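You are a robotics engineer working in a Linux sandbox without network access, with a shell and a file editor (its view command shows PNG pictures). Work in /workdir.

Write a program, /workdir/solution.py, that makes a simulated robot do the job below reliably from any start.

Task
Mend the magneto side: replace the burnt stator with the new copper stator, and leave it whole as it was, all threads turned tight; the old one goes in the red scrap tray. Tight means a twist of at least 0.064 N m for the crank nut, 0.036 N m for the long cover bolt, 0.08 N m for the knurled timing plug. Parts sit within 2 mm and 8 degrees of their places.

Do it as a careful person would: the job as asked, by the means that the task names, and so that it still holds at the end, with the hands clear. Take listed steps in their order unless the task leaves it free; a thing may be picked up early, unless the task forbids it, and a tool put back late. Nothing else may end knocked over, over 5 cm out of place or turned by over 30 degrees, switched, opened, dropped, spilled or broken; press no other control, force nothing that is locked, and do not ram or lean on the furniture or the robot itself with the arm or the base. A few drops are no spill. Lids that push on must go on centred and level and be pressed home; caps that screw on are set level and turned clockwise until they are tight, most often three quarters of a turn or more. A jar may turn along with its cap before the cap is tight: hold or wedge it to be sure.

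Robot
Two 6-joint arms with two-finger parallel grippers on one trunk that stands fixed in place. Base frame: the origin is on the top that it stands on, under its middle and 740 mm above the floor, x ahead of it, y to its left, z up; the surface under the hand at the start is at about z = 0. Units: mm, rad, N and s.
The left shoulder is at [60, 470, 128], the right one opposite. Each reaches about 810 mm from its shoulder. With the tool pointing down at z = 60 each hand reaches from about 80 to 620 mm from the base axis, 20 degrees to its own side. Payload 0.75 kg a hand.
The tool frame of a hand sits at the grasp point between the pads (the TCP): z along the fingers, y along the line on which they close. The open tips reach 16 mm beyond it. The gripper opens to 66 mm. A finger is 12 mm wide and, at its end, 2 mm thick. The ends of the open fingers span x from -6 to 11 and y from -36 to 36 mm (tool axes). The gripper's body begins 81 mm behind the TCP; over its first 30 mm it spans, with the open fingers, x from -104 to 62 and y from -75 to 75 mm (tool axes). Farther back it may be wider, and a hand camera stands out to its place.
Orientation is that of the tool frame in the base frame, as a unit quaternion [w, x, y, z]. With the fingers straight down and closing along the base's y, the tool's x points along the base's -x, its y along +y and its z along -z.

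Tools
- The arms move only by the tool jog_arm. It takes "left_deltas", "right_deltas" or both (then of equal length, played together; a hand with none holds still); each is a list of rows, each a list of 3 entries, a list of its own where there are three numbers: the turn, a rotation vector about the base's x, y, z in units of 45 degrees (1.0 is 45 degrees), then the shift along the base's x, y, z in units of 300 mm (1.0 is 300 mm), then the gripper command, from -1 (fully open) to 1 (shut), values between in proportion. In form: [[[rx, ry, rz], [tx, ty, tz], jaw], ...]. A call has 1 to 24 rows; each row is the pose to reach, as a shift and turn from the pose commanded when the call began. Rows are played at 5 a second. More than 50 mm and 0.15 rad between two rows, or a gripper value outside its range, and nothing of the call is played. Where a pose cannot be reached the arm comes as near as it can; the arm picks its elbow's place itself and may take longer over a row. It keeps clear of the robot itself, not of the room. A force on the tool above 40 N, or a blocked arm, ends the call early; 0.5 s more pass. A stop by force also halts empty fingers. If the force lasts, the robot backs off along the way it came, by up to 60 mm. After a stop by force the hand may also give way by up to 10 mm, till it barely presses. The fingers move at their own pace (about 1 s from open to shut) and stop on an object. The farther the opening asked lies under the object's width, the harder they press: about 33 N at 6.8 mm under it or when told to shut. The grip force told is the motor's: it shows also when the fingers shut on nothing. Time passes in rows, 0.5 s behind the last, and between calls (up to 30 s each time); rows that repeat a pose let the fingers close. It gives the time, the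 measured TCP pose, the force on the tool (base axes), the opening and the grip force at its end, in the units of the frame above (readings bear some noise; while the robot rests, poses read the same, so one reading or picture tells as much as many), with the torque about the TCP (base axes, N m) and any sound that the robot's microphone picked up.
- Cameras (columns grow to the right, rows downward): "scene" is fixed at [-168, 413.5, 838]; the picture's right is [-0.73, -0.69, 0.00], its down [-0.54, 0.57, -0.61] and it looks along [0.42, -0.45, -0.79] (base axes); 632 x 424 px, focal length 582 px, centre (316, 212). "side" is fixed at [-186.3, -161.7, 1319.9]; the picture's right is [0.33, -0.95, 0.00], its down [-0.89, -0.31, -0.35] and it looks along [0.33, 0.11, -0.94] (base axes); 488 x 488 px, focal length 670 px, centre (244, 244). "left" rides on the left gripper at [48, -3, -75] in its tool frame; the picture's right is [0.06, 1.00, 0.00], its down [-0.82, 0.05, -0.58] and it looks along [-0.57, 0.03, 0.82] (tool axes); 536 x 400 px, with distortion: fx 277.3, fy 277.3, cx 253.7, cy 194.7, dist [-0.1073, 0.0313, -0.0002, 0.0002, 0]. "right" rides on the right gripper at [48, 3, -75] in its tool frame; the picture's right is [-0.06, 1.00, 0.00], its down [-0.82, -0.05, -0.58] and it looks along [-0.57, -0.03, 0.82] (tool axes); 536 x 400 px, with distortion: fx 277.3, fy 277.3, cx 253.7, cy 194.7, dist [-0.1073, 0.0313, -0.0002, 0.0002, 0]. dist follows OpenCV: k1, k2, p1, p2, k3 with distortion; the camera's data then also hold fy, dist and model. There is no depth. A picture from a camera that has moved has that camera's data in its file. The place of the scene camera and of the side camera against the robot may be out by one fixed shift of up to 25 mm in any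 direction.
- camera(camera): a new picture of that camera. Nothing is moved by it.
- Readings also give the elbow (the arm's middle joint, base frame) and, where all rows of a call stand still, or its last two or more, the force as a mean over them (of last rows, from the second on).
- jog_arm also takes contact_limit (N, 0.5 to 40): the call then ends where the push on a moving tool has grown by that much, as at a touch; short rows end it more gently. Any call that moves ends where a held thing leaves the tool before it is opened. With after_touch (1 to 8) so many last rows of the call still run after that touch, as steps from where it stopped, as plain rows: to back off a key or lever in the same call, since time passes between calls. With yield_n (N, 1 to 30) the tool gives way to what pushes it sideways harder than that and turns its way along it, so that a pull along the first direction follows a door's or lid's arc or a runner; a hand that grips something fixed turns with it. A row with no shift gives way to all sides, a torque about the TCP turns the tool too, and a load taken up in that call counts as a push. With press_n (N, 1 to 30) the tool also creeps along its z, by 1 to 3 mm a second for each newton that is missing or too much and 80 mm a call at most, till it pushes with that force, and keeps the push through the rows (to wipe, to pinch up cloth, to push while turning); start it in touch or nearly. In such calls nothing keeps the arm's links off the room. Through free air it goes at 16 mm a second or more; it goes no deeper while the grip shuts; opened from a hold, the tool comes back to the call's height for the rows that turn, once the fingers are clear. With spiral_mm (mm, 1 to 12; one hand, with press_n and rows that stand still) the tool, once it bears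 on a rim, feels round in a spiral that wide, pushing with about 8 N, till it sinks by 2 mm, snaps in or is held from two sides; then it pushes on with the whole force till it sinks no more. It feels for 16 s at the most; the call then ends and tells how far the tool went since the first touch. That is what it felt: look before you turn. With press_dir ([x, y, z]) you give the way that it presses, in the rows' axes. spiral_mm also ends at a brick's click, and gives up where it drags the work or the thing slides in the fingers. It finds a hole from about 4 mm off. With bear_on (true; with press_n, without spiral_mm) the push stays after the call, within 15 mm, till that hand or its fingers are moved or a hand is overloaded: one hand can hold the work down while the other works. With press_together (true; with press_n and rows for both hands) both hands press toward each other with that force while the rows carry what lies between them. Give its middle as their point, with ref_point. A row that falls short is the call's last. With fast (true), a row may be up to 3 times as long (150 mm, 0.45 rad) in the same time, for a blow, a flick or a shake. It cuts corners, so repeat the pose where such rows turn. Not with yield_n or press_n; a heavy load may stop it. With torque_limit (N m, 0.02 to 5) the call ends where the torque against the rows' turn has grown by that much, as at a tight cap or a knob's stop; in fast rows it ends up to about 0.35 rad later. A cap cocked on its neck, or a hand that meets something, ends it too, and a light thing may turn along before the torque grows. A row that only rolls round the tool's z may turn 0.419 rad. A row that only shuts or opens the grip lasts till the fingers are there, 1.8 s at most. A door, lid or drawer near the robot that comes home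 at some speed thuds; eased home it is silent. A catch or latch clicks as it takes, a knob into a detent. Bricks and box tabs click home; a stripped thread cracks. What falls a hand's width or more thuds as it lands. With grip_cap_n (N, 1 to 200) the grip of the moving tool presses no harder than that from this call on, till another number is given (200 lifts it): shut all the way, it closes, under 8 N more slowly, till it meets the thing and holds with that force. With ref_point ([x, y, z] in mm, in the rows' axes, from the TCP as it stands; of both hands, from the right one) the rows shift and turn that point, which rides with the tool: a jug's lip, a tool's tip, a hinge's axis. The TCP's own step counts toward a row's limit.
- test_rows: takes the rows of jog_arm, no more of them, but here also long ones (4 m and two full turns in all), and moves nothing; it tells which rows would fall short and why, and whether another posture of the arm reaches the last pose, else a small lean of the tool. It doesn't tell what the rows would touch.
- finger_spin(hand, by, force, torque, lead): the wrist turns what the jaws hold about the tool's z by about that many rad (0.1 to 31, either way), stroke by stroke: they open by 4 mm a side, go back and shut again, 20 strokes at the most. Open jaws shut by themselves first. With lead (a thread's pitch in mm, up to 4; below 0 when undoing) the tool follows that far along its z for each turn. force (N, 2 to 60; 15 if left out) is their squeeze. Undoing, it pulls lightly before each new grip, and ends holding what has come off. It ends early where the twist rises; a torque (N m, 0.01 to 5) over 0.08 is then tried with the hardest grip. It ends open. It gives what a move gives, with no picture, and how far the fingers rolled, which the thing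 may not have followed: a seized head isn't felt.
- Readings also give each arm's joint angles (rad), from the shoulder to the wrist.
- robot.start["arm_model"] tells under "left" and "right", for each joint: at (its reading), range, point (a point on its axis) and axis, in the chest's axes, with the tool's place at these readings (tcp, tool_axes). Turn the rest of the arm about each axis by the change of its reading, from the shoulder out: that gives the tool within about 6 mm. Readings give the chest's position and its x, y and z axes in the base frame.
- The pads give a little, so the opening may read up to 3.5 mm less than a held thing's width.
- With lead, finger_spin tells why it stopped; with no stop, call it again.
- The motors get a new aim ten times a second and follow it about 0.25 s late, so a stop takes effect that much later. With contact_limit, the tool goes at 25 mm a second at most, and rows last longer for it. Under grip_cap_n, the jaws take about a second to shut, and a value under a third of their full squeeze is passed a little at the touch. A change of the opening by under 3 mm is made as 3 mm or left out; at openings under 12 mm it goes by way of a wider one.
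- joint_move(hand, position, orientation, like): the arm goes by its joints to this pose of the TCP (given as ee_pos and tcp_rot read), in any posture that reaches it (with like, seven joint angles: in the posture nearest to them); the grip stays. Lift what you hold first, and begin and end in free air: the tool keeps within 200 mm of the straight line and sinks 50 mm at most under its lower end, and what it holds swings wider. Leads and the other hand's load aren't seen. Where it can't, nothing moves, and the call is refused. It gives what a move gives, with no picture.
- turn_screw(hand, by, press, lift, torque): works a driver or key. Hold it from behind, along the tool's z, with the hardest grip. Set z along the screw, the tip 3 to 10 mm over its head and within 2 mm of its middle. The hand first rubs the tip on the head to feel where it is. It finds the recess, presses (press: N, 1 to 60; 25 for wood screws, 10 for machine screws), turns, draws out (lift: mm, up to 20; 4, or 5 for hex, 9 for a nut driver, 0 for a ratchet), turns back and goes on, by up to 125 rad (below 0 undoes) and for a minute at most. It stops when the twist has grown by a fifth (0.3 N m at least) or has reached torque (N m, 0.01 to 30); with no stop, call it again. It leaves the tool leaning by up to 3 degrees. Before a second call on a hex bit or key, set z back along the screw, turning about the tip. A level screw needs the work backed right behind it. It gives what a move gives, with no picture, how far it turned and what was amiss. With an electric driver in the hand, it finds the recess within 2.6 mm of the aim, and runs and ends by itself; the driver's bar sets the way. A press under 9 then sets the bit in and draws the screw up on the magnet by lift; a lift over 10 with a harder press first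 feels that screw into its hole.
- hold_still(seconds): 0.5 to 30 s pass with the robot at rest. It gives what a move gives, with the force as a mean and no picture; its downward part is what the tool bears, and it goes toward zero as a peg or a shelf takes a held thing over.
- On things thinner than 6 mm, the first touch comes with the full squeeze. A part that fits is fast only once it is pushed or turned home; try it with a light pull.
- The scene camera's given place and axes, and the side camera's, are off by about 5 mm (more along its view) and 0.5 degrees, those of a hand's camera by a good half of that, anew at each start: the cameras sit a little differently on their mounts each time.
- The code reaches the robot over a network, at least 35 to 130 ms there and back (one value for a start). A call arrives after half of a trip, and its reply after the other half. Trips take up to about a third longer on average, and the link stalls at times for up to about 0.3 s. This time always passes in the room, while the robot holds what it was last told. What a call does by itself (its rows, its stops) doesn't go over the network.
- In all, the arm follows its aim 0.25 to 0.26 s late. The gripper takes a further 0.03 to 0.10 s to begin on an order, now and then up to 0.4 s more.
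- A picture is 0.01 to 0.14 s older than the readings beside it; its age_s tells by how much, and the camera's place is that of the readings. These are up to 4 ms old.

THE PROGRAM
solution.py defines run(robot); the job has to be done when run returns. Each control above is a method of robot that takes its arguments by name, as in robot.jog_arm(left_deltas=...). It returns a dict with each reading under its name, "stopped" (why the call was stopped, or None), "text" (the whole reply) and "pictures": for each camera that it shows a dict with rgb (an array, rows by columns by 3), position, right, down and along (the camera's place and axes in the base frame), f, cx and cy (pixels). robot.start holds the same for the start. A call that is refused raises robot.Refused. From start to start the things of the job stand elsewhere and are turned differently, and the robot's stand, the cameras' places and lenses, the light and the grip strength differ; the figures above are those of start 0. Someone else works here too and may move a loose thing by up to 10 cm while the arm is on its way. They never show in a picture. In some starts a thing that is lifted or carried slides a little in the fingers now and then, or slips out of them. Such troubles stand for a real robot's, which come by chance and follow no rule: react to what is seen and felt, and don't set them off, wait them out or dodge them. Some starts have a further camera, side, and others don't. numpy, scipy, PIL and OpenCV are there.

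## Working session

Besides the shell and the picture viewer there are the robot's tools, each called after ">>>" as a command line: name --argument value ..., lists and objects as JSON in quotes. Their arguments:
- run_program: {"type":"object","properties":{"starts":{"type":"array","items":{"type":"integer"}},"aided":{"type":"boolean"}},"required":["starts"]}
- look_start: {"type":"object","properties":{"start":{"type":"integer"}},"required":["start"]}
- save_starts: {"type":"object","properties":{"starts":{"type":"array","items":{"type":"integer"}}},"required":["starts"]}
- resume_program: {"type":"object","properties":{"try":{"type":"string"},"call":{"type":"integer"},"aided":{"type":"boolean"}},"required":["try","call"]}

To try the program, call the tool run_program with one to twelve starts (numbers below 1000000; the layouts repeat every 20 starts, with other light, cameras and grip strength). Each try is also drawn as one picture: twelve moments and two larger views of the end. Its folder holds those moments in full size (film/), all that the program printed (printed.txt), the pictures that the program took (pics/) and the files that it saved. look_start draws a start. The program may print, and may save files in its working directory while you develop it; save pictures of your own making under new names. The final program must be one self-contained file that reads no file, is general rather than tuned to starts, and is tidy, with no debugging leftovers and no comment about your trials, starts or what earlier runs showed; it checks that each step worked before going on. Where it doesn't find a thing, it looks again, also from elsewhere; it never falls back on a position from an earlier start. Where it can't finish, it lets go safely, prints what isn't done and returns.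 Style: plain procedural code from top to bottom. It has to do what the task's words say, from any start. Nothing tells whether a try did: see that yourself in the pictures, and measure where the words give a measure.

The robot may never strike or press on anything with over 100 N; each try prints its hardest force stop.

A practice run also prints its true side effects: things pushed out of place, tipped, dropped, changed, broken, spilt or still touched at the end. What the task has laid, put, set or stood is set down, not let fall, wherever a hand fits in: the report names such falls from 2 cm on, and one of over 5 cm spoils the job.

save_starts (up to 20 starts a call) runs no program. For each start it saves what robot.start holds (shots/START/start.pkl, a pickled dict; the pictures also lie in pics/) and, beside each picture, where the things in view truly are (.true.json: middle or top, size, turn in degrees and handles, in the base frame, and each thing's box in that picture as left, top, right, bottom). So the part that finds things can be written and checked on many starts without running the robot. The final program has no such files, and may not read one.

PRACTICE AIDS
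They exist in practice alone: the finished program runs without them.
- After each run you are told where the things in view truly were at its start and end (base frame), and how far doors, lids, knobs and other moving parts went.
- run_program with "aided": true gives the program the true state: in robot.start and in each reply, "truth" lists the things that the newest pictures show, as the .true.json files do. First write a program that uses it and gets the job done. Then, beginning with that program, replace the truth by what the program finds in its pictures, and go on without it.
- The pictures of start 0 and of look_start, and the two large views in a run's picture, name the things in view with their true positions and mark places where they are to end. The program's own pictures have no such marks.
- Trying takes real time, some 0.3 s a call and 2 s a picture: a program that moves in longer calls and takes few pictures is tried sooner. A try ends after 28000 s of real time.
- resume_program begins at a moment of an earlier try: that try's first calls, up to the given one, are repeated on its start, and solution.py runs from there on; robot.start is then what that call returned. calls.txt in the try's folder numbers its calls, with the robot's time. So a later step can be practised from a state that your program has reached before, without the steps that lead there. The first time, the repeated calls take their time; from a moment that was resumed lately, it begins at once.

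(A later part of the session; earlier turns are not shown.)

```bash
cd /workdir/runs/059_start2007; ls; ls pics | head -100 | tr '\n' ' '; echo; cat printed.txt; cat /tmp/w/ms.py; grep -n camera calls.txt | sed -n 45,90p | cut -c1-120
```

```text
calls.txt
film
film.png
pics
printed.txt
solution.py
000_left.json 000_left.png 000_right.json 000_right.png 000_scene.json 000_scene.png 000_side.json 000_side.png 007_left.json 007_left.png 009_left.json 009_left.png 012_left.json 012_left.png 014_left.json 014_left.png 016_left.json 016_left.png 019_left.json 019_left.png 021_left.json 021_left.png 026_right.json 026_right.png 028_right.json 028_right.png 030_right.json 030_right.png 033_right.json 033_right.png 035_right.json 035_right.png 037_right.json 037_right.png 040_right.json 040_right.png 044_left.json 044_left.png 046_left.json 046_left.png 048_left.json 048_left.png 051_left.json 051_left.png 053_right.json 053_right.png 055_right.json 055_right.png 058_right.json 058_right.png 060_right.json 060_right.png 067_left.json 067_left.png 1003_right.json 1003_right.png 1008_right.json 1008_right.png 1010_right.json 1010_right.png 1013_right.json 1013_right.png 1016_right.json 1016_right.png 1021_right.json 1021_right.png 145_right.json 145_right.png 212_right.json 212_right.png 276_right.json 276_right.png 309_right.json 309_right.png 313_right.json 313_right.png 316_right.json 316_right.png 319_right.json 319_right.png 324_right.json 324_right.png 327_right.json 327_right.png 331_right.json 331_right.png 405_right.json 405_right.png 430_right.json 430_right.png 461_left.json 461_left.png 466_left.json 466_left.png 483_left.json 483_left.png 495_left.json 495_left.png 503_right.json 503_right.png 
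Stopped because the washer could not be moved. Not done: refit the washer; refit and tighten the crank nut; refit the cover; tighten the cover bolts; tighten the timing plug
import sys,glob,cv2,numpy as np
# ms.py out run cols width n...
out,run,cols,w=sys.argv[1],sys.argv[2],int(sys.argv[3]),int(sys.argv[4]); ims=[]
for n in sys.argv[5:]:
    f=[f for f in glob.glob(f'/workdir/runs/{run}/pics/{int(n):03d}_*.png')][0]
    im=cv2.imread(f); im=cv2.resize(im,(w,w*400//536),interpolation=cv2.INTER_AREA); cv2.putText(im,n,(3,14),0,0.5,(0,255,255),1); ims.append(im)
while len(ims)%cols: ims.append(ims[0]*0)
cv2.imwrite(out,np.vstack([np.hstack(ims[i:i+cols]) for i in range(0,len(ims),cols)]))
478:478 820.1 s camera
494:494 839.1 s camera
499:499 846.6 s camera
502:502 850.1 s camera
505:505 852.5 s camera
509:509 856.4 s camera
514:514 866.5 s camera
545:545 905.0 s camera
550:550 911.7 s camera
554:554 916.7 s camera
561:561 925.0 s camera
567:567 932.1 s camera
570:570 937.9 s camera
573:573 946.4 s camera
575:575 949.2 s camera
578:578 956.3 s camera
581:581 965.7 s camera
584:584 973.0 s camera
588:588 983.0 s camera
591:591 990.3 s camera
594:594 995.9 s camera
596:596 1000.2 s camera
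599:599 1008.2 s camera
603:603 1014.9 s camera
605:605 1019.2 s camera
608:608 1027.4 s camera
612:612 1034.1 s camera
614:614 1038.5 s camera
617:617 1046.4 s camera
620:620 1052.0 s camera
622:622 1056.4 s camera
625:625 1064.4 s camera
629:629 1073.0 s camera
632:632 1078.1 s camera
634:634 1080.3 s camera
636:636 1085.0 s camera
639:639 1092.7 s camera
641:641 1096.4 s camera
646:646 1105.5 s camera
673:673 1144.4 s camera
675:675 1149.0 s camera
678:678 1157.3 s camera
681:681 1162.9 s camera
685:685 1168.5 s camera
690:690 1174.6 s camera
692:692 1179.2 s camera
```

```bash
cd /workdir/runs/059_start2007; ls pics | grep png | sort -n | awk -F_ '$1>300 && $1<720{printf "%s ", $0}'; echo; python /tmp/w/ms.py /tmp/w/a.png 059_start2007 4 400 309 313 316 319 324 327 405 430 551 555 562 568 571 574 576 579
```

```text
309_right.png 313_right.png 316_right.png 319_right.png 324_right.png 327_right.png 331_right.png 405_right.png 430_right.png 461_left.png 466_left.png 483_left.png 495_left.png 503_right.png 507_right.png 510_right.png 518_right.png 526_right.png 530_right.png 546_right.png 552_right.png 555_right.png 558_right.png 562_right.png 567_right.png 599_right.png 604_right.png 608_right.png 615_right.png 621_right.png 624_right.png 628_right.png 630_right.png 633_right.png 636_right.png 639_right.png 643_right.png 646_right.png 650_right.png 652_right.png 655_right.png 659_right.png 661_right.png 664_right.png 668_right.png 670_right.png 673_right.png 677_right.png 679_right.png 682_right.png 686_right.png 689_right.png 691_right.png 693_right.png 696_right.png 698_right.png 704_right.png Traceback (most recent call last):
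  File "/tmp/w/ms.py", line 5, in <module>
    f=[f for f in glob.glob(f'/workdir/runs/{run}/pics/{int(n):03d}_*.png')][0]
      ~~~~~~~~~~~~~~~~~~~~~~~~~~~~~~~~~~~~~~~~~~~~~~~~~~~~~~~~~~~~~~~~~~~~~~^^^
IndexError: list index out of range
```

View /tmp/w/a.png

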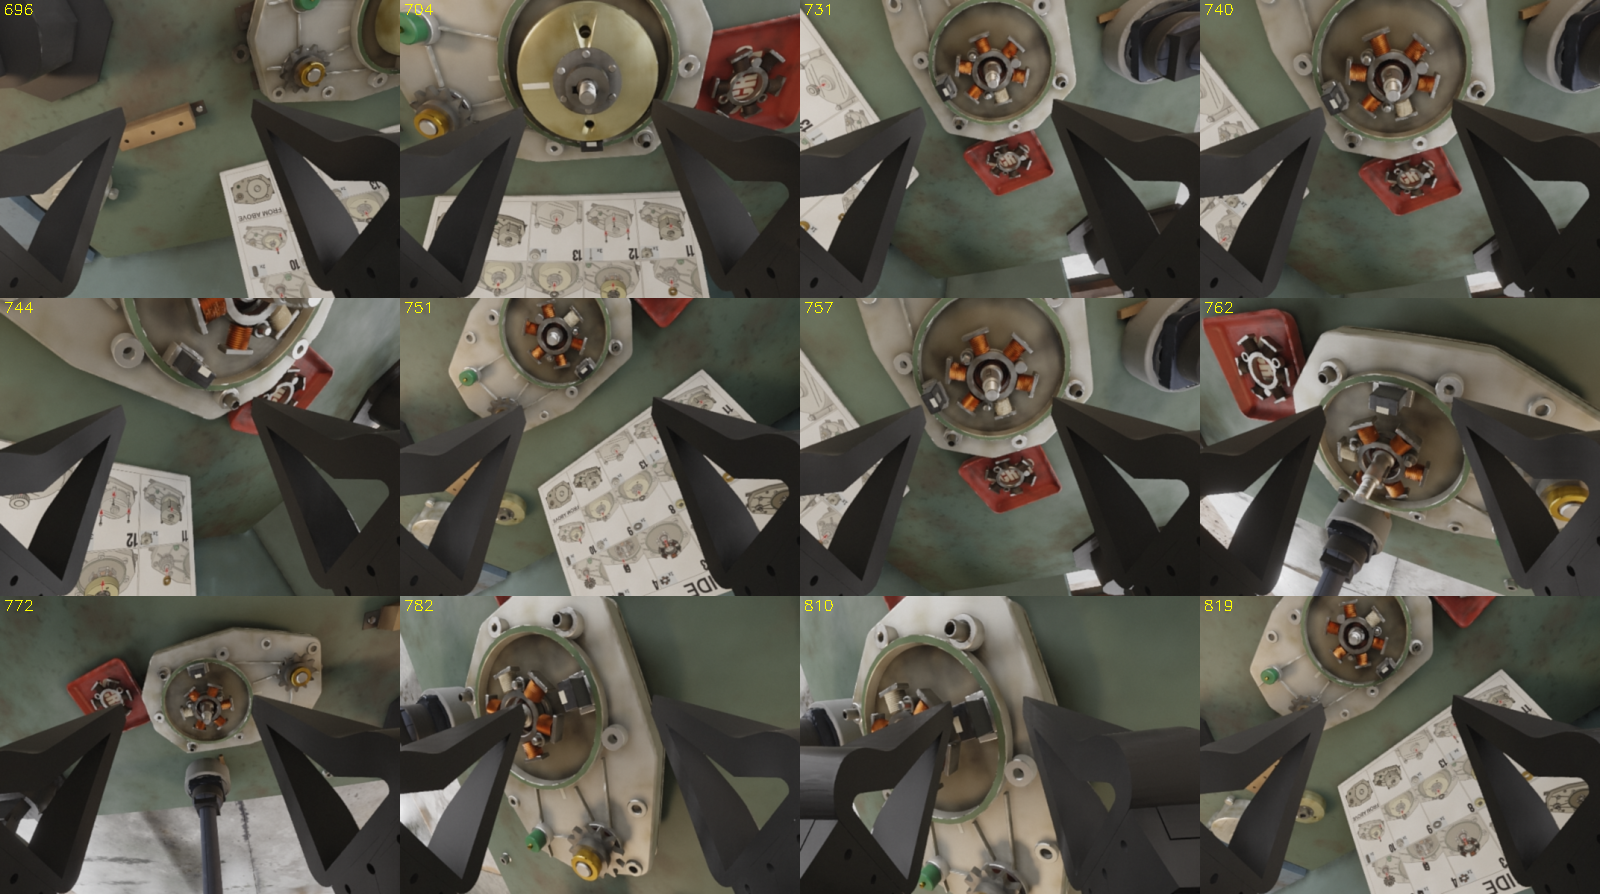

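```bash
cd /workdir/runs/059_start2007; python /tmp/w/ms.py /tmp/w/a.png 059_start2007 4 400 313 316 319 324 327 331 405 430 615 621 624 628 630 633 636 639
```

```text
(no output)
```

View /tmp/w/a.png

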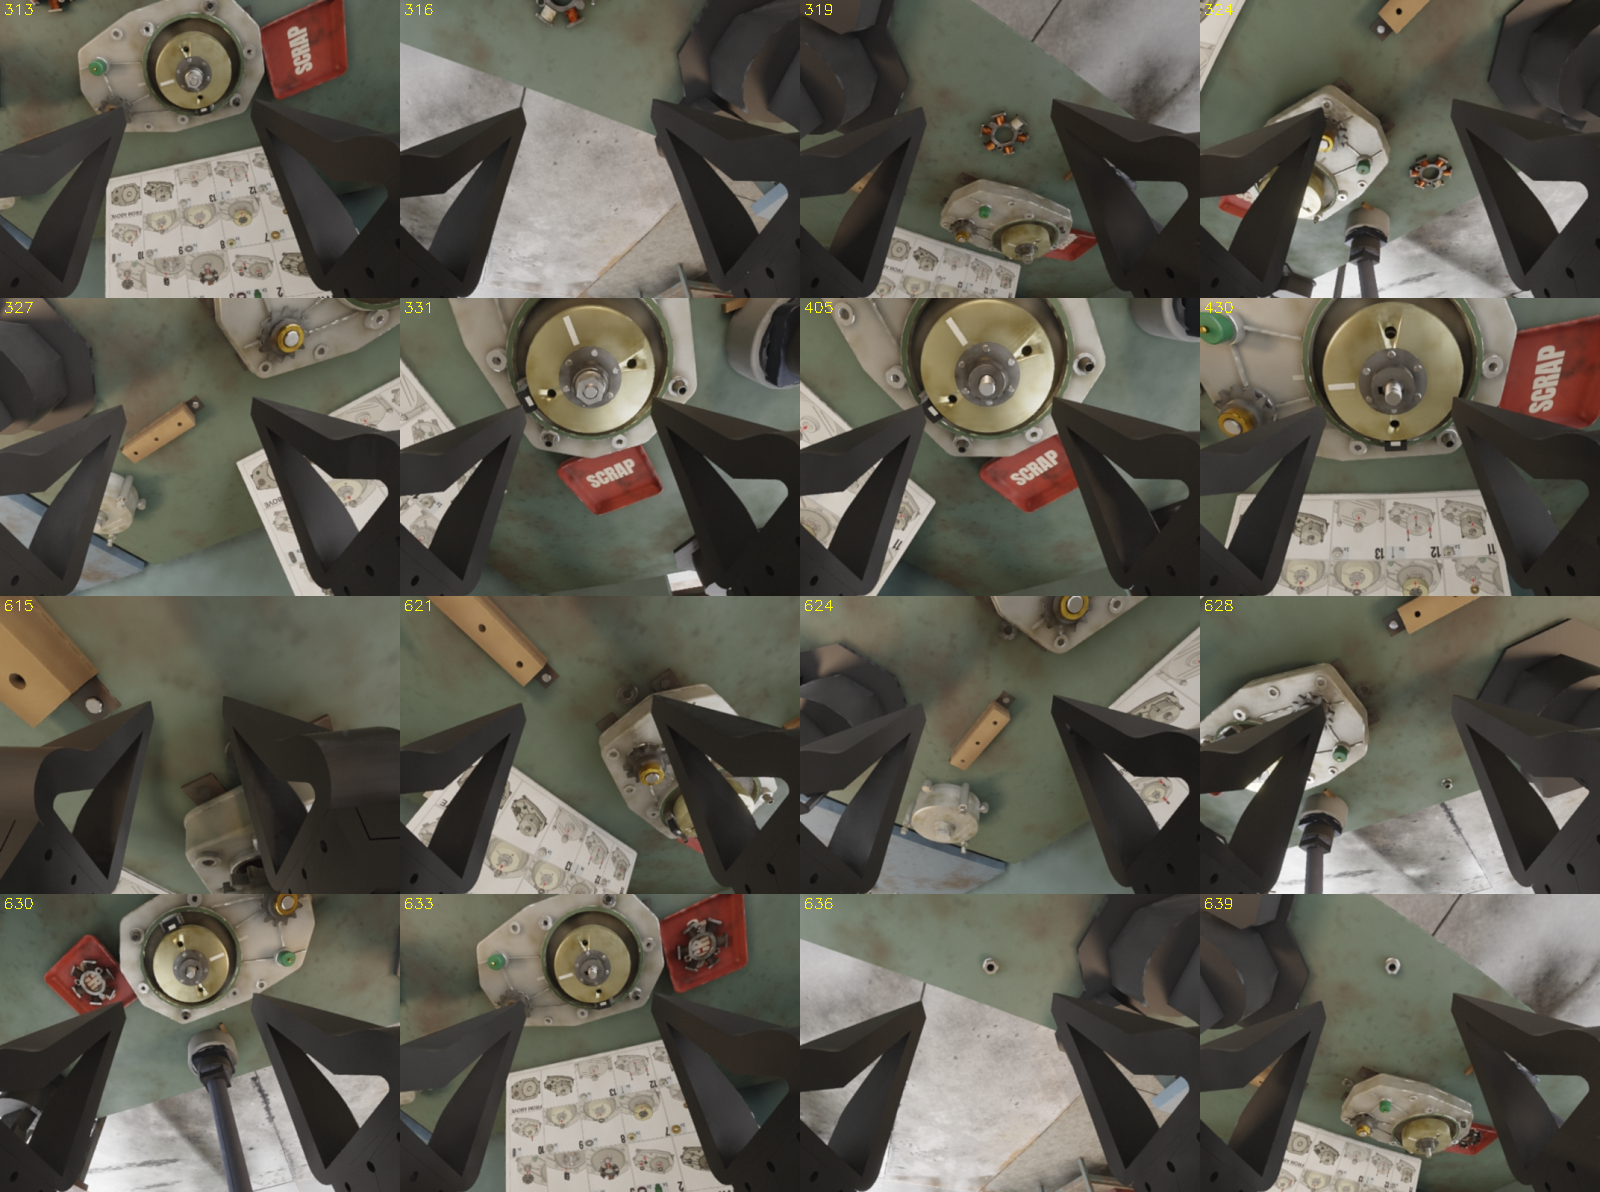

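```bash
cd /workdir/runs/059_start2007; python - <<'E'
import cv2,numpy as np
def c(n,x,y,r=70):
    im=cv2.imread(f'pics/{n}_right.png'); im=cv2.copyMakeBorder(im,100,100,100,100,0)
    x+=100;y+=100
    o=cv2.resize(im[y-r:y+r,x-r:x+r],(500,500),interpolation=cv2.INTER_CUBIC); cv2.putText(o,str(n),(3,14),0,0.5,(0,255,255),1); return o
a=cv2.resize(cv2.imread('pics/608_right.png'),(670,500))
cv2.imwrite('/tmp/w/a.png',np.hstack([a,c(621,304,130),c(624,279,46)]))
E
cd /workdir; cat src/30_vision.py; cat dev/sh.py
```

```text
# ---------------------------------------------------------------- pictures

# Edges are sought in three channels: brightness, red against green, yellow against blue.
CHANNELS = np.array([[0.35, 0.5, 0.15], [1.6, -1.6, 0], [0.5, 0.5, -1]], np.float32)
ANY, BRIGHT, DARK = (0, 0, 0), (1, 0, 0), (-1, 0, 0)
BENCH, METAL, COPPER, RED, GREEN, YELLOW, EDGES = range(7)
ROBOT_GREY, GAMMA_OFFSET = np.array([1.04, 1, 0.92], np.float32), 14


def camera_place(picture):
    axes = np.array([picture['right'], picture['down'], picture['along']]).T
    return nearest_rotation(axes), np.array(picture['position'], float)


def balanced(picture, camera):
    """A picture without its camera's colour cast, which shows in its darkest fifth: the grey of the robot itself."""
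    raw = np.array(picture['rgb'], np.float32)
    if camera not in world.gains:
        dark = raw[raw.sum(2) <= np.percentile(raw.sum(2), 20)].mean(0) + GAMMA_OFFSET
        world.gains[camera] = ROBOT_GREY * dark[1] / dark
    rgb = np.maximum((raw + GAMMA_OFFSET) * world.gains[camera] - GAMMA_OFFSET, 0)
    # A channel that has run into its limit is taken to be no weaker than the others.
    return np.where(raw > 252, rgb.max(2, keepdims=True), rgb)


def make_shot(picture, camera, R, t, learn):
    """A picture with its place, its edge channels and, for each material, how well each pixel fits it."""
    rgb = balanced(picture, camera)
    level = np.log(cv2.GaussianBlur(rgb, (0, 0), 1.0) + 8)
    red, blue = level[..., 0] - level[..., 1], level[..., 2] - level[..., 1]
    greenish = (red + blue < -0.16) & (red < 0.05) & (blue < -0.03) & (level[..., 1] > 4.0)
    tints = world.tints.setdefault(camera, [(-0.1, -0.17)])
    if learn and greenish.sum() > 8000:
        tints += [(np.median(red[greenish]), np.median(blue[greenish]))] * 2
    bench_red, bench_blue = np.median(tints, 0)
    red, blue = red - bench_red, blue - bench_blue
    materials = np.dstack([
        ramp(blue, 0.10, 0.05) * ramp(blue, -0.16, -0.10) * ramp(red, 0.36, 0.26) * ramp(red, -0.25, -0.15),
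        ramp(red + blue, 0.06, 0.15) * ramp(blue, -0.08, -0.02) * ramp(red, 0.45, 0.35),
        ramp(red, 0.3, 0.5) * ramp(blue, -0.1, -0.3),
        ramp(red, 0.5, 0.8) * ramp(blue, -0.5, -0.35),
        ramp(red, -0.15, -0.35),
        ramp(red, 0.1, 0.2) * ramp(blue, -0.25, -0.5)]).astype(np.float32)
    return Record(R=R, t=t, focal=np.array([picture['f'], picture.get('fy', picture['f'])]),
                  centre=np.array([picture['cx'], picture['cy']]), dist=picture.get('dist', np.zeros(5)),
                  channels=cv2.GaussianBlur(rgb / 255, (0, 0), 0.7) @ CHANNELS.T, materials=materials,
                  tint=np.dstack([red, blue]).astype(np.float32), clear=np.ones(rgb.shape[:2], np.float32))


def without(shot, *outlines):
    """A picture in which the hulls of these sets of points are not looked at."""
    clear = shot.clear.copy()
    for points in outlines:
        cv2.fillConvexPoly(clear, cv2.convexHull(np.int32(project(shot, points))), 0)
    return Record(**{**vars(shot), 'clear': clear})


def fixed_shot(picture, camera):
    R, t = camera_place(picture)
    return make_shot(picture, camera, world.axes.T @ R, (t - world.origin) @ world.axes, True)


def shoot(arm, learn=False):
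    """A picture from a hand."""
    picture = call('camera', camera=arm.name)['pictures'][arm.name]
    shot = make_shot(picture, arm.name, *lens_pose(arm, arm.q, arm.calibration), learn)
    shot.arm, shot.q, shot.width = arm, arm.q, arm.width
    mask_fingers(shot, *pose(arm), 7 if len(arm.views) > 5 else 21)
    return shot


def mask_fingers(shot, p, R, margin):
    height, width = shot.clear.shape
    for way in (-1, 1):
        inner, outer, along_inner, along_outer = finger_edges(way, shot.width)
        corners = np.array([inner + 60 * along_inner, inner, outer, outer + 38 * along_outer])
        root, *middle, knuckle = project(shot, corners @ R.T + p)
        border = width / 2 + way * width
        outline = [[root[0], height], root, *middle, knuckle, [border, knuckle[1] + way * 18], [border, height]]
        cv2.fillPoly(shot.clear, [np.round(outline).astype(np.int32)], 0)
    shot.clear = cv2.erode(shot.clear, np.ones((margin, margin), np.uint8))


def finger_edges(way, width):
    """A fingertip's far inner and near outer corner and the ways of their edges, in the tool frame."""
    return (np.array([-1.76, way * width / 2, 16]), np.array([8.16, way * (width / 2 + 1.86), 16]),
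            np.array([-0.352, way * 0.097, -1]), np.array([0.201, way * 0.435, -1]))


def project(shot, points):
    """The pixels of points; those behind or far beside the camera land outside the picture."""
    seen = (points - shot.t) @ shot.R
    xy = seen[..., :2] / np.maximum(seen[..., 2:], 1)
    xy /= np.maximum(1, np.linalg.norm(xy, axis=-1, keepdims=True) / 2)
    k1, k2, p1, p2 = shot.dist[:4]
    r2 = (xy ** 2).sum(-1, keepdims=True)
    xy = xy * (1 + k1 * r2 + k2 * r2 ** 2) + 2 * xy[..., :1] * xy[..., 1:] * [p1, p2] + (r2 + 2 * xy ** 2) * [p2, p1]
    return xy * shot.focal + shot.centre


def sample(image, pixels, blend=cv2.INTER_LINEAR):
    """An image's values at these pixels; zero outside it."""
    flat = pixels.reshape(-1, 2).astype(np.float32)
    rows = np.pad(flat, ((0, -len(flat) % 256), (0, 0))).reshape(-1, 256, 2)
    values = cv2.remap(image, rows, None, blend).reshape((-1,) + image.shape[2:])
    return values[:len(flat)].reshape(pixels.shape[:-1] + image.shape[2:])


def level_grid(middle, half, step, z):
    """Points of a level square round a middle, indexed by x and then y."""
    offsets = np.arange(-half, half + 1) * step
    x, y = np.meshgrid(middle[0] + offsets, middle[1] + offsets, indexing='ij')
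    return np.dstack([x, y, np.full(x.shape, float(z))])


def edge_field(shot, pixels):
    """The direction of the edge at each of a grid of pixels, as a complex number of twice its angle."""
    image = sample(shot.channels, pixels)
    slope = cv2.Sobel(image, -1, 0, 1, scale=0.25) + 1j * cv2.Sobel(image, -1, 1, 0, scale=0.25)
    field = (slope ** 2).sum(2) / ((np.abs(slope) ** 2).sum(2) + 0.02 ** 2)
    return field * cv2.erode(sample(shot.clear, pixels), np.ones((3, 3)))


def search(shot, patches, near, radius, step, yaws, count=1):
    """The likeliest places and yaws, with their scores, of a thing given as (rows, material, weight) patches."""
    half = int(np.ceil(radius / step))
    size, pad = 2 * half + 1, int(max(span(rows.T).max() for rows, _, _ in patches) / step) + 1
    scores, full = np.zeros((len(yaws), size, size), np.float32), 0
    for rows, material, weight in patches:
        pixels = project(shot, level_grid(near, half + pad, step, near[2] + rows[0, 2]))
        if material == EDGES:
            layers = edge_field(shot, pixels) * np.exp(-2j * np.pi * np.arange(12) / 12)[:, None, None]
        else:
            layers = [cv2.GaussianBlur(sample((shot.materials[..., material] - 0.4) * shot.clear, pixels), (0, 0), 0.7)]
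        layers = [np.float32(layer.real * weight / len(rows)) for layer in layers]
        full += weight if material == EDGES else max(0.6 * weight, -0.4 * weight)
        for total, yaw in zip(scores, yaws):
            cells = np.rint((rows[:, :3] @ spin(yaw).T)[:, :2] / step).astype(int) + pad
            ways = np.rint((rows[:, -1] + yaw) / np.pi * len(layers)).astype(int) % len(layers)
            for (i, j), way in zip(cells, ways):
                total += layers[way][i:i + size, j:j + size]
    best, guesses = scores.max(0) / full, []
    for _ in range(count):
        i, j = np.unravel_index(best.argmax(), best.shape)
        guesses.append(Record(score=best[i, j], R=spin(yaws[scores[:, i, j].argmax()]),
                              t=near + np.array([i - half, j - half, 0]) * step))
        cv2.circle(best, (int(j), int(i)), int(12 / step), -1, -1)
    return guesses


def edge_patches(outline, R=np.eye(3)):
    """An outline, turned so and seen from above, as patches of points and edge directions: one for each height."""
    points, _, tangents, _ = (rows @ R.T for rows in outline(250 * UP @ R))
    rows = np.c_[points, heading(tangents.T) + np.pi / 2][np.abs(tangents[:, 2]) < 0.8]
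    levels = np.round(rows[:, 2] / 4)
    return [(rows[levels == level], EDGES, np.mean(levels == level)) for level in np.unique(levels)]


def find_edges(shot, points, normals, tangents, contrast, within):
    """For each model point the strongest fitting edge near it: its pixel, its normal, whether seen and found."""
    pixels = project(shot, points)
    along = project(shot, points + 0.1 * tangents) - pixels
    along /= np.linalg.norm(along, axis=1)[:, None] + 1e-12
    across = along[:, ::-1] * [1, -1]
    across *= np.sign(((project(shot, points + 0.1 * normals) - pixels) * across).sum(1))[:, None]
    offsets = np.arange(-within - 1, within + 1.01, 0.5)
    strips = (pixels[:, None, None] + offsets[:, None, None] * across[:, None, None]
              + np.array([-1.2, 0, 1.2])[:, None] * along[:, None, None])
    profile = sample(shot.channels, strips, cv2.INTER_CUBIC).mean(2)
    fall, offsets = profile[:, :-2] - profile[:, 2:], offsets[1:-1]
    signed = np.maximum(0, np.einsum('nsc,nc->ns', fall, contrast))
    strength = np.where(np.any(contrast, axis=1)[:, None], signed, np.linalg.norm(fall, axis=2))
    peaks = (strength[:, 1:-1] > strength[:, :-2]) & (strength[:, 1:-1] >= strength[:, 2:])
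    merit = peaks * strength[:, 1:-1] / (1 + (offsets[1:-1] / within) ** 2)
    k, each = merit.argmax(1) + 1, np.arange(len(points))
    before, peak, after = strength[each, k - 1], strength[each, k], strength[each, k + 1]
    shift = offsets[k] + np.clip(0.25 * (before - after) / np.minimum(before - 2 * peak + after, -1e-9), -0.5, 0.5)
    edges = pixels + shift[:, None] * across
    inside = np.all((pixels > within + 2) & (pixels < np.array(shot.clear.shape[::-1]) - within - 3), axis=1)
    seen = inside & (sample(shot.clear, pixels) > 0.9)
    return edges, across, seen, seen & (merit.max(1) > 0) & (peak > 0.01) & (sample(shot.clear, edges) > 0.5)


def fit(shot, outline, R0, t0, spread, ranges=(6, 4, 3, 2, 2)):
    """Move a thing from its guessed pose, within the given spread, until its outline lies on the edges."""
    R, t, stiffness = R0, t0, 1 / np.array(spread) ** 2
    for within in ranges:
        points, normals, tangents, contrast = outline((shot.t - t) @ R)
        edges, across, seen, found = find_edges(shot, points @ R.T + t, normals @ R.T, tangents @ R.T, contrast, within)
        for _ in range(3):
            levers = points @ R.T
            pixels = project(shot, levers + t)
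            miss = ((pixels - edges) * across).sum(1)
            slope = np.array([((project(shot, levers + t + 0.01 * axis) - pixels) * across).sum(1) / 0.01
                              for axis in np.eye(3)]).T
            J = np.hstack([slope, np.cross(levers, slope)])
            weight = found / (1 + (miss / (within / 3.5)) ** 2) / (within / 3) ** 2
            information = J.T @ (J * weight[:, None])
            strayed = np.r_[t - t0, turn_vector(R @ R0.T)]
            step = -np.linalg.solve(information + np.diag(stiffness), J.T @ (weight * miss) + stiffness * strayed)
            R, t = turn(step[3:]) @ R, t + step[:3]
    count = int((found & (np.abs(miss) < 1)).sum())
    return Record(R=R, t=t, information=information, count=count, share=count / max(seen.sum(), 1),
                  whole=count / len(points))


# ---------------------------------------------------------------- shapes of the things

# An outline gives the edges of a thing that can be seen from an eye, both in the thing's own frame.

def circle(radius, z, count, middle=(0, 0)):
    return np.array([polar(radius, degrees, z) for degrees in np.arange(count) * 360 / count]) + [*middle[:2], 0]


def rim(radius, z, count, contrast=ANY, middle=(0, 0)):
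    """Rows of point, outward normal, tangent and contrast for a level circle."""
    normals = circle(1, 0, count)
    return np.hstack([circle(radius, z, count, middle), normals, np.cross(UP, normals), np.tile(contrast, (count, 1))])


def side(a, b, count, contrast=ANY, normal=None):
    """The same for a straight edge, which has the thing on its left unless a normal is given."""
    a, b = np.array(a, float), np.array(b, float)
    tangent = (b - a) / np.linalg.norm(b - a)
    normal = np.cross(tangent, UP) if normal is None else normal
    return np.array([[*(a + (b - a) * (i + 0.5) / count), *normal, *tangent, *contrast] for i in range(count)])


def square(half, z):
    """The same for the middle parts of the sides of a level square."""
    return np.vstack([side(R @ [half, -0.7 * half, z], R @ [half, 0.7 * half, z], 8)
                      for R in (spin(degrees * DEG) for degrees in range(0, 360, 90))])


def facing(rows, eye):
    """For each row, how much its side is turned toward the eye: the sine of that angle."""
    sight = eye - rows[:, :3]
    return (sight * rows[:, 3:6]).sum(1) / np.linalg.norm(sight, axis=1)


def far_side(rows, eye):
    return rows[facing(rows, eye) < 0.05]


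def near_side(rows, eye, slack=0.05):
    return rows[facing(rows, eye) > slack]


def visible(edges, eye, posts=()):
    """Split rows into their four parts, without those that upright posts (x, y, radius, low, high) hide."""
    rows = np.vstack(edges)
    for x, y, radius, low, high in posts:
        sight, off = eye - rows[:, :3], rows[:, :2] - [x, y]
        first, last = (np.clip((z - rows[:, 2]) / sight[:, 2], 0, 1) for z in (low, high))
        share = np.clip(-(off * sight[:, :2]).sum(1) / (sight[:, :2] ** 2).sum(1), first, last)
        rows = rows[(rows[:, 2] > high - 2) | (span((off + share[:, None] * sight[:, :2]).T) > radius)]
    return np.hsplit(rows, 4)


CASE = np.array([(-91.73, 55.82), (-93.71, -60.08), (-73.65, -149.88), (-19.83, -177.96), (61.73, -171.92),
                 (95.77, -60.16), (91.58, 61.77), (34.38, 99.97), (-30.09, 99.57)])
SWITCH, SPROCKET, COIL = (-45, -125), (25, -132), (58, 0)
DOWELS = [(-70.21, 40.44), (64.0, 49.68)]
CASE_POSTS = [(*SPROCKET, 28, 62, 72), (*SPROCKET, 14, 62, 84), (*SWITCH, 11, 52, 71)]
OPEN_POSTS = [(0, 0, 51, 56, 82), (0, 0, 15, 82, 110), (*COIL, 12, 50, 78)]
BOLTS = [polar(80, degrees) for degrees in (92, 212, 332)]
LUGS = [polar(26.11, degrees) for degrees in (60, 180, 300)]
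CASE_RIM = np.vstack([side([*a, 0], [*b, 0], 4) for a, b in zip(CASE, np.roll(CASE, -1, 0))])
ENGINE_PATCHES = [(CASE_RIM[:, :3] - 10 * CASE_RIM[:, 3:6] + 50 * UP, METAL, 2),
                  (CASE_RIM[:, :3] + 14 * CASE_RIM[:, 3:6] + 35 * UP, METAL, -2),
                  (circle(4, 72, 4, SWITCH), GREEN, 1), (circle(10, 85, 8, SPROCKET), YELLOW, 1)]


def beyond_case(points):
    """How far points lie outside the case's outline; below zero within it."""
    return (points @ CASE_RIM[:, 3:6].T - (CASE_RIM[:, :3] * CASE_RIM[:, 3:6]).sum(1)).max(-1)


def case_edges(eye):
    """The case shows its upper rim on the far side and its lower rim on the near side."""
    edges = [far_side(rim(9.61, 72.77, 16, (0, -1, 0), SWITCH), eye),
             far_side(rim(12.18, 86, 20, (0, 0, 1), SPROCKET), eye), rim(6.96, 86.9, 14, (0.3, 0, -1), SPROCKET)]
    edges += [rim(3.75, 53.9, 10, DARK, hole) for hole in ((-75.22, -85.03), (69.85, -98.28), (49.77, -160.24))]
    for a, b in zip(CASE, np.roll(CASE, -1, 0)):
        length = np.linalg.norm(b - a)
        along = (b - a) / length
        outward = np.array([along[1], -along[0]])
        toward = (eye[:2] - a) @ outward
        if not -8 < toward < 25:
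            z, out = (21.9, 1.49 * outward) if toward > 0 else (48.7, 0)
            edges.append(side([*(a + 7 * along + out), z], [*(b - 7 * along + out), z], int(length / 5), (0.3, 1, 0)))
    return edges


def closed_engine_outline(eye):
    edges = case_edges(eye) + [far_side(rim(68.96, 113.4, 60), eye), rim(14.68, 138.96, 24)]
    posts = [(0, 0, 70, 52, 110), (0, 0, 22, 117, 128), (0, 0, 16, 128, 139)]
    posts += [(*at, 10, 52, 75) for at in DOWELS] + [(*bolt[:2], 9, 52, 124) for bolt in BOLTS]
    return visible(edges + [rim(5.19, 124, 12, ANY, bolt) for bolt in BOLTS], eye, CASE_POSTS + posts)


def open_engine_outline(eye):
    edges = case_edges(eye) + [rim(71.26, 60.35, 60, (0, -1, 0)), rim(66.85, 60.35, 60, (0, 1, 0))]
    edges += [rim(3.25, 59.73, 10, DARK, bolt) for bolt in BOLTS] + [rim(3.32, 70.19, 10, DARK, at) for at in DOWELS]
    return visible(edges, eye, CASE_POSTS + OPEN_POSTS)


def cover_outline(eye):
    return visible([far_side(rim(68.96, 53.4, 60), eye), rim(14.68, 78.96, 24)], eye)


def loose_heads_outline(eye):
    return visible([rim(5.19, 73, 12, ANY, bolt) for bolt in BOLTS], eye)


def flywheel_outline(eye):
    edges = [rim(49.76, 24.72, 60, (0, 0, 1)), rim(24.02, 27.54, 30, (-0.3, 0, -1))]
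    edges += [rim(2.37, 27.96, 6, BRIGHT, polar(20.06, degrees)) for degrees in range(0, 360, 60)]
    for way in (-1, 1):
        edges += [rim(3.66, 24.72, 12, (-0.5, 0, -1), (way * 33.12, 0)),
                  side([way * 2.13, -31, 24.72], [way * 2.13, -46, 24.72], 12, (0.3, 0, -1), (way, 0, 0))]
    return visible(edges, eye, [(0, 0, 15, 28, 38), (0, 0, 6, 38, 54)])


def lugs_outline(eye):
    return visible([rim(4.68, 12.1, 16, ANY, lug) for lug in LUGS], eye)


def stator_outline(eye):
    edges = [rim(16.45, 11.12, 24), rim(21.89, 11.12, 30)] + [rim(4.68, 12.1, 10, ANY, lug) for lug in LUGS]
    for degrees in range(30, 360, 60):
        R = spin(degrees * DEG)
        for way, radius in ((1, 39.28), (-1, 35.99)):
            edges += [side(R @ [radius, -way * 9, 12.74], R @ [radius, way * 9, 12.74], 7, BRIGHT),
                      side(R @ [25, way * 7.42, 7.83], R @ [34, way * 7.42, 7.83], 4, ANY, R @ [0, way, 0])]
    return visible(edges, eye)


def nut_outline(eye):
    """The nut is known from all sides, since it tumbles if it falls."""
    corners, flange, above = circle(9.94, 11.1, 6), rim(10.65, 0.8, 30), eye[2] / np.linalg.norm(eye)
    hexagon = np.vstack([side(a, b, 5) for a, b in zip(corners, np.roll(corners, -1, 0))])
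    edges = [hexagon if above > 0.1 else near_side(hexagon, eye, -0.4 * above),
             flange if above < -0.1 else near_side(flange, eye)]
    if abs(above) > 0.3:
        edges.append(rim(5.32, 11.1 * (above > 0), 20, DARK))
    if abs(above) < 0.7:
        edges += [near_side(side(at, at - 8 * UP, 5, ANY, at * FLAT / 10), eye, -0.3) for at in corners]
    return visible(edges, eye)


def washer_outline(eye):
    metal, hole = (0.1, 1, -0.6), (-0.1, -1, 0.6)
    edges = [far_side(rim(12.4, 2.4, 36, metal), eye), near_side(rim(12.4, 0.3, 36, metal), eye),
             far_side(rim(5.4, 0.3, 20, hole), eye), near_side(rim(5.4, 2.4, 20, hole), eye)]
    return visible(edges, eye)


def finger_outline(width):
    edges = []
    for way in (-1, 1):
        inner, outer, along_inner, along_outer = finger_edges(way, width)
        edges += [side(outer + 2 * along_outer, outer + 18 * along_outer, 10, DARK, UP),
                  side(inner + [1, 0, 0], inner + [9, 0, 0], 6, DARK, (0, -way, 0)),
                  side(inner + 2 * along_inner, inner + 25 * along_inner, 10, DARK, (0, -way, 0))]
    return lambda eye: visible(edges, eye)


exec(open('/workdir/dev/off.py').read()); load_src()
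def raw_shots(run):
    """replay a run with its own program and keep each hand picture with its pose"""
    os.makedirs('/tmp/shots', exist_ok=True); cache = f'/tmp/shots/{run}.pkl'
    if os.path.exists(cache): return pickle.load(open(cache, 'rb'))
    G = {}; exec(compile(open(f'/workdir/runs/{run}/solution.py').read(), run, 'exec'), G)
    out = []; _s = G['shoot']; D = G['DEV']; D.out = open('/dev/null', 'w'); W = G['world']
    def sh(arm, *a, **k):
        s = _s(arm, *a, **k); pic = D.last['pictures'][arm.name]
        out.append(dict(call=D.calls, picture=pic, arm=arm.name, R=s.R, t=s.t, tool=G['pose'](arm), width=arm.width, truth=D.truth, crank=D.crank,
            held=arm.held and arm.held.name, grip=arm.held and (arm.held.grip.R, arm.held.grip.p), tints=list(W.tints[arm.name]), gains=getattr(W, "gains", {}).get(arm.name, np.ones(3, np.float32)), caller=sys._getframe(1).f_code.co_name, q=arm.q, nviews=len(arm.views), _arm=arm))
        return s
    G['shoot'] = sh; _m = G['map_bench']
    def mb(*a, **k):
        for o in out: o['R'], o['t'] = G['lens_pose'](o['_arm'], o['q'], o['_arm'].calibration); o['tool'] = G['pose'](o['_arm'], o['q']); o['survey'] = True
        return _m(*a, **k)
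    G['map_bench'] = mb
    try: G['real_run'](G['DevRobot'](None, (run, 10**6)))
    except G['DevEnd']: pass
    for o in out: del o['_arm']
    res = dict(shots=out, origin=W.origin, axes=W.axes, arms=[{k: v for k, v in vars(a).items() if k != 'held'} for a in W.arms])
    pickle.dump(res, open(cache, 'wb')); return res
def build(o):
    world.tints = {o["arm"]: list(o["tints"])}; world.gains = {o["arm"]: o.get("gains", np.ones(3, np.float32))}
    s = make_shot(o['picture'], o['arm'], o['R'], o['t'], False); s.width = o['width']; s.tool = o['tool']; mask_fingers(s, *o['tool'], 7 if o['nviews'] > 5 else 21)
    s.truth, s.call, s.caller, s.held, s.grip, s.crank, s.q, s.rgb = o['truth'], o['call'], o['caller'], o['held'], o['grip'], o['crank'], o['q'], np.array(o['picture']['rgb'], np.uint8)
    s.survey = o.get('survey', False); s.arm = [a for a in world.arms if a.name == o['arm']][0]; s.name = str(s.call)
    return s
def load(run, pick=lambda o: True):
    r = raw_shots(run); world.origin, world.axes = r['origin'], r['axes']; world.arms = [Record(**a, held=None) for a in r['arms']]
    return [build(o) for o in r['shots'] if pick(o)]
def tru(s, name):
    t = [t for t in s.truth if name in t['name'] and 'centre' in t]
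    return (np.array(t[0]['centre']) - s.crank, (t[0]['yaw'] + 90) * DEG) if t else None
def crop(im, s, t, r, k=2, size=400):
    c = project(s, t) * k; rad = int(r * s.focal[0] / np.linalg.norm(s.t - t) * k * 1.25); im = np.pad(im, ((rad, rad), (rad, rad), (0, 0))); c = c.astype(int) + rad
    c = np.clip(c, rad, np.array(im.shape[1::-1]) - rad - 1)
    return cv2.resize(im[c[1] - rad:c[1] + rad, c[0] - rad:c[0] + rad], (size, size), interpolation=cv2.INTER_CUBIC if 2 * rad < size else cv2.INTER_AREA)
def label(im, text):
    im = np.ascontiguousarray(im); cv2.putText(im, str(text), (3, 14), 0, 0.5, (0, 255, 255), 1); return im
I3 = np.eye(3)
```

View /tmp/w/a.png

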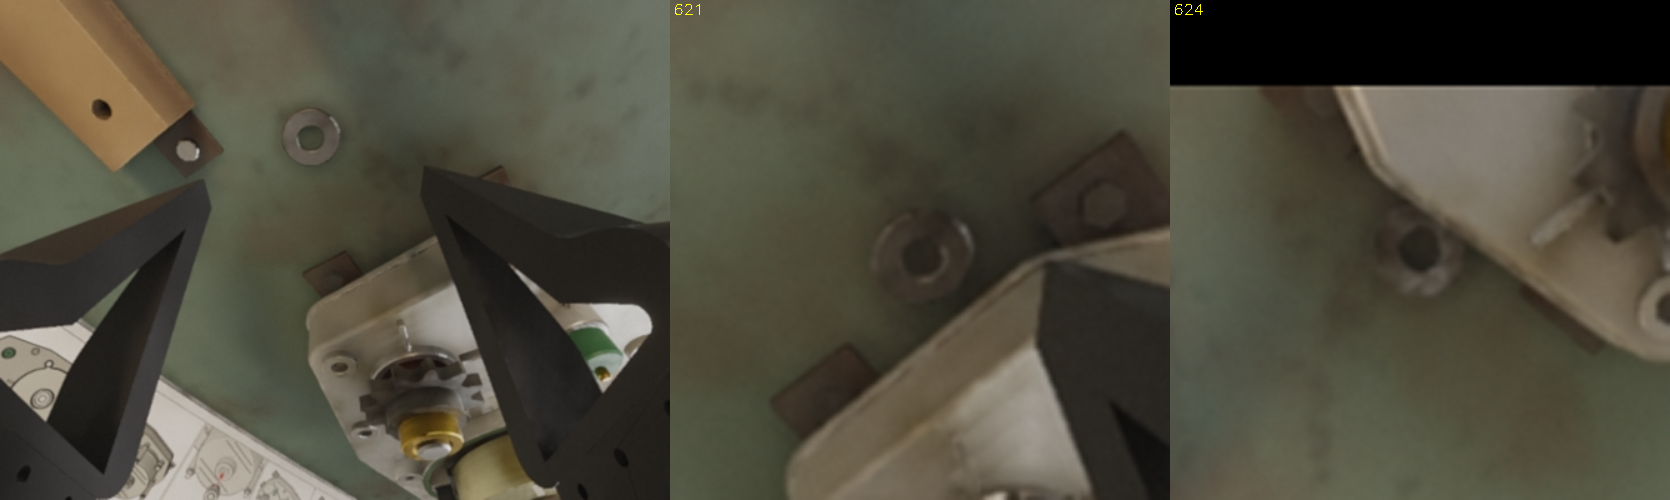

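```bash
cd /workdir; cat dev/off.py | head -30; cat runs/059_start2007/pics/621_right.json; cat src/40_calib.py | sed -n 1,152p
```

```text
import os; os.environ['OMP_NUM_THREADS']='1'; os.environ['OPENBLAS_NUM_THREADS']='1'
import glob, sys, pickle, json, time
def load_src(job=None):
    for f in sorted(glob.glob('/workdir/src/[1-5]*.py')) + [job or '/workdir/src/60_job.py', '/workdir/src/90_dev.py']:
        exec(compile(open(f).read(), f, 'exec'), globals())
    DEV.out = sys.stdout
def replay(name, upto=10**6):
    try: real_run(DevRobot(None, (name, upto)))
    except DevEnd: pass
def draw(shot, outline, R, t, k=2, im=None):
    if im is None:
        im = np.clip(shot.channels @ np.linalg.inv(CHANNELS.T) * 255, 0, 255).astype(np.uint8)[:, :, ::-1]
        im = (im * (0.7 + 0.3 * shot.clear[..., None])).astype(np.uint8); im = cv2.resize(im, None, fx=k, fy=k, interpolation=cv2.INTER_CUBIC)
    P, N, T, C = outline((shot.t - t) @ R); e, a, seen, found = find_edges(shot, P @ R.T + t, N @ R.T, T @ R.T, C, 2); uv = project(shot, P @ R.T + t)
    good = found & (np.linalg.norm(e - uv, axis=1) < 1)
    for p, s, g in zip(uv, seen, good):
        if s: cv2.circle(im, tuple(np.round((p + .5) * k - .5).astype(int).tolist()), 1, (255, 0, 255) if g else (0, 0, 255), -1 if g else 1)
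    return im
def tile(ims, cols, out='/tmp/m.png'):
    H = max(i.shape[0] for i in ims); W = max(i.shape[1] for i in ims)
    ims = [np.pad(i, ((0, H - i.shape[0]), (0, W - i.shape[1]), (0, 0))) for i in ims]
    while len(ims) % cols: ims.append(np.zeros_like(ims[0]))
    cv2.imwrite(out, np.vstack([np.hstack(ims[i:i + cols]) for i in range(0, len(ims), cols)]))
{"position": [165.4, -325.0, 231.7], "right": [-0.7522, 0.659, 0.0056], "down": [0.5268, 0.5961, 0.6059], "along": [0.3959, 0.4588, -0.7956], "f": 277.3, "cx": 253.7, "cy": 194.7, "fy": 277.3, "dist": [-0.1073, 0.0313, -0.0002, 0.0002, 0], "model": "radial", "age_s": 0.044}# ---------------------------------------------------------------- finding the engine and calibrating the arms

FREE_SIGHT = np.array([-np.sin(15 * DEG), 0, np.cos(15 * DEG)])
# Views of the engine: the point looked at, the distance, the roll and the outward lean in degrees.
CALIBRATION_VIEWS = [((0, -40, 60), 330, 0, 10), ((0, -20, 60), 300, -0.6, 30), ((5, -30, 60), 280, -1.3, 0),
                     ((5, -30, 60), 280, 1.3, 0), ((10, -50, 60), 230, 0.6, 0), ((0, -10, 60), 240, 2.6, 0),
                     ((0, -10, 60), 240, -2.6, 0)]


def overlook(arm, degrees, radius=240, z=320):
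    """Swing to a high place on the arm's own side, at this bearing from straight ahead toward the middle."""
    p = shoulder(arm) + polar(radius, -arm.side * degrees, z) @ world.axes
    swing(arm, readings_for(arm, p, upright(arm, p)))


def leaning(arm, p, R):
    """These tool axes, leant outward as far as it takes to keep the elbow well bent at p."""
    across = np.cross(UP, p - shoulder(arm)) / reach(arm, p)
    for degrees in range(0, 60, 2):
        leant = turn(-across * degrees * DEG) @ R
        if stretch(arm, p, leant) < 570:
            break
    return leant


def view_pose(arm, target, distance, angle, lean=0):
    """A tool pose whose camera sees the target in the part of its picture that is free of the fingers."""
    across = np.cross(UP, target - shoulder(arm)) / reach(arm, target)
    for degrees in range(lean, 60, 2):
        R = turn(-across * degrees * DEG) @ upright(arm, target, angle)
        p = target - R @ (distance * FREE_SIGHT + arm.lens_t)
        if np.allclose(leaning(arm, p, R), R):
            break
    return p, R


def engine_in(shot, near, radius, yaws):
    """The closed engine in a picture whose own place and lean are known only roughly."""
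    edges = [(rows, material, 12 * weight) for rows, material, weight in edge_patches(closed_engine_outline)]
    fits = []
    for about_x, about_y in product((0, -4, 4), (0, -4, 4)):
        R = turn([about_x * DEG, about_y * DEG, 0])
        righted = Record(**{**vars(shot), 'R': R.T @ shot.R, 't': shot.t @ R})
        for guess in search(righted, ENGINE_PATCHES + edges, near, radius, 3, yaws * DEG, 2):
            scale = shot.focal[0] / np.linalg.norm(shot.t - guess.t)
            spread, ranges = [15, 15, 15] + [0.01 if scale < 0.85 else 0.06] * 2 + [0.06], (8, 6, 4, 3, 2, 2)
            fits.append(fit(shot, closed_engine_outline, R @ guess.R, R @ guess.t, spread, ranges))
            if fits[-1].share > 0.85:
                return fits[-1]
    return max(fits, key=lambda found: found.count)


def find_engine(start):
    """Set the frame of all places on the engine, from the first picture that shows it."""
    def pictures():
        yield from (fixed_shot(picture, name) for name, picture in start['pictures'].items() if 'dist' not in picture)
        for arm in world.arms:
            overlook(arm, 0)
        yield fixed_shot(call('camera', camera='scene')['pictures']['scene'], 'scene')
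        for arm in world.arms:
            for degrees in (40, 70):
                overlook(arm, degrees, 400)
                yield shoot(arm, True)
            overlook(arm, 0)

    for shot in pictures():
        found = engine_in(shot, np.array([250.0, 0, 0]), 250, np.arange(0, 360, 3))
        if found.share > 0.75 and found.count > 100:
            world.origin, world.axes = found.t * FLAT, spin(heading(found.R[:, 0]))
            return
    raise Stuck('the engine was not found')


def sight_engine(arm):
    """Take a picture, fit the engine in it and let that improve the arm's calibration. None if it does not fit."""
    shot = shoot(arm, len(arm.views) < 6)
    guess, spread, least_share = Record(R=np.eye(3), t=np.zeros(3)), [5] * 3 + [0.03] * 3, 0.55
    if len(arm.views) < 4:
        guess, least_share = engine_in(shot, np.zeros(3), 90, np.arange(-12, 13, 2)), 0.72
    found = fit(shot, world.outline, guess.R, guess.t, spread, (5, 3, 2, 2))
    note('sight', arm.name, len(arm.views), found.count, round(found.share, 2), found.t, turn_vector(found.R) / DEG)
    if found.count < 45 or found.share < least_share:
        return None
    doubt = np.linalg.inv(found.information + np.diag(1 / np.array(spread) ** 2)) * 2
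    whitener = np.linalg.inv(np.linalg.cholesky(doubt + np.diag([0.25 ** 2] * 3 + [0.0012 ** 2] * 3)))
    arm.views.append((arm.q, shot.R.T @ found.R, (found.t - shot.t) @ shot.R, whitener))
    recalibrate(arm)
    return shot


def recalibrate(arm):
    """Find the calibration with which all views, and above all the newest, put the engine at the origin."""
    def misses(calibration):
        rows = []
        for q, R_seen, t_seen, whitener in arm.views:
            R, t = lens_pose(arm, q, calibration)
            rows.append(whitener @ np.r_[R @ t_seen + t, turn_vector(R @ R_seen)])
        return np.array(rows)

    for round_ in range(4):
        miss = misses(arm.calibration)
        J = np.array([(misses(arm.calibration + 1e-4 * step) - miss).ravel() / 1e-4 for step in np.diag(arm.spread)]).T
        weight = np.repeat(1 / (1 + (miss ** 2).sum(1) / 25 * (round_ > 0)), 6)
        weight[-6:] *= max(1, len(miss) / 3)
        strayed = (arm.calibration - arm.expected) / arm.spread
        step = np.linalg.solve(J.T @ (J * weight[:, None]) + np.eye(18), J.T @ (weight * miss.ravel()) + strayed)
        arm.calibration = arm.calibration - step * arm.spread


def measure_fingers(arm, shots):
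    """Views of the engine do not tell how far the fingertips lie before the camera; their own edges do."""
    shifts = []
    for shot in shots:
        shot = Record(**{**vars(shot), 'clear': np.ones_like(shot.clear)})
        shot.R, shot.t = turn(arm.calibration[LENS_TURN]) @ arm.lens_R, arm.lens_t + arm.calibration[LENS_SHIFT]
        fits = [fit(shot, finger_outline(shot.width), np.eye(3), z * UP, [0.5, 0.5, 4] + [1e-4] * 3, (5, 3, 2))
                for z in (-5, 0, 5)]
        best = max(fits, key=lambda found: found.count)
        if best.share > 0.6:
            shifts.append(best.t)
    note('fingers', arm.name, len(shifts), np.median(shifts, 0), np.std(shifts, 0))
    if not shifts:
        raise Stuck(f'the {arm.name} camera does not show its fingers')
    arm.expected[8], arm.spread[8] = arm.calibration[8] - np.median(shifts, 0)[2], 0.05
    recalibrate(arm)


def calibrate(arm):
    """Look at the engine from several sides until the arm's errors are known. Gives the pictures."""
    shots = []
    for attempt in range(2):
        for target, distance, angle, lean in CALIBRATION_VIEWS:
            p, R = view_pose(arm, np.array(target) + attempt * 20 * UP, distance, angle, lean)
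            if clears_pole(p, R):
                swing(arm, readings_for(arm, p, R))
                shots.append(sight_engine(arm))
        shots = [shot for shot in shots if shot]
        if len(shots) >= 6:
            measure_fingers(arm, shots)
            return shots
    raise Stuck(f'the {arm.name} camera does not get a clear view of the engine')


def begin(robot):
    world.robot, world.outline, world.snapped = robot, closed_engine_outline, False
    world.origin, world.axes, world.gains, world.tints = np.zeros(3), np.eye(3), {}, {}
    world.arms = [make_arm(robot.start, name) for name in ('left', 'right')]
    take_readings(robot.start)
    for arm in world.arms:
        swing(arm, arm.q)
```

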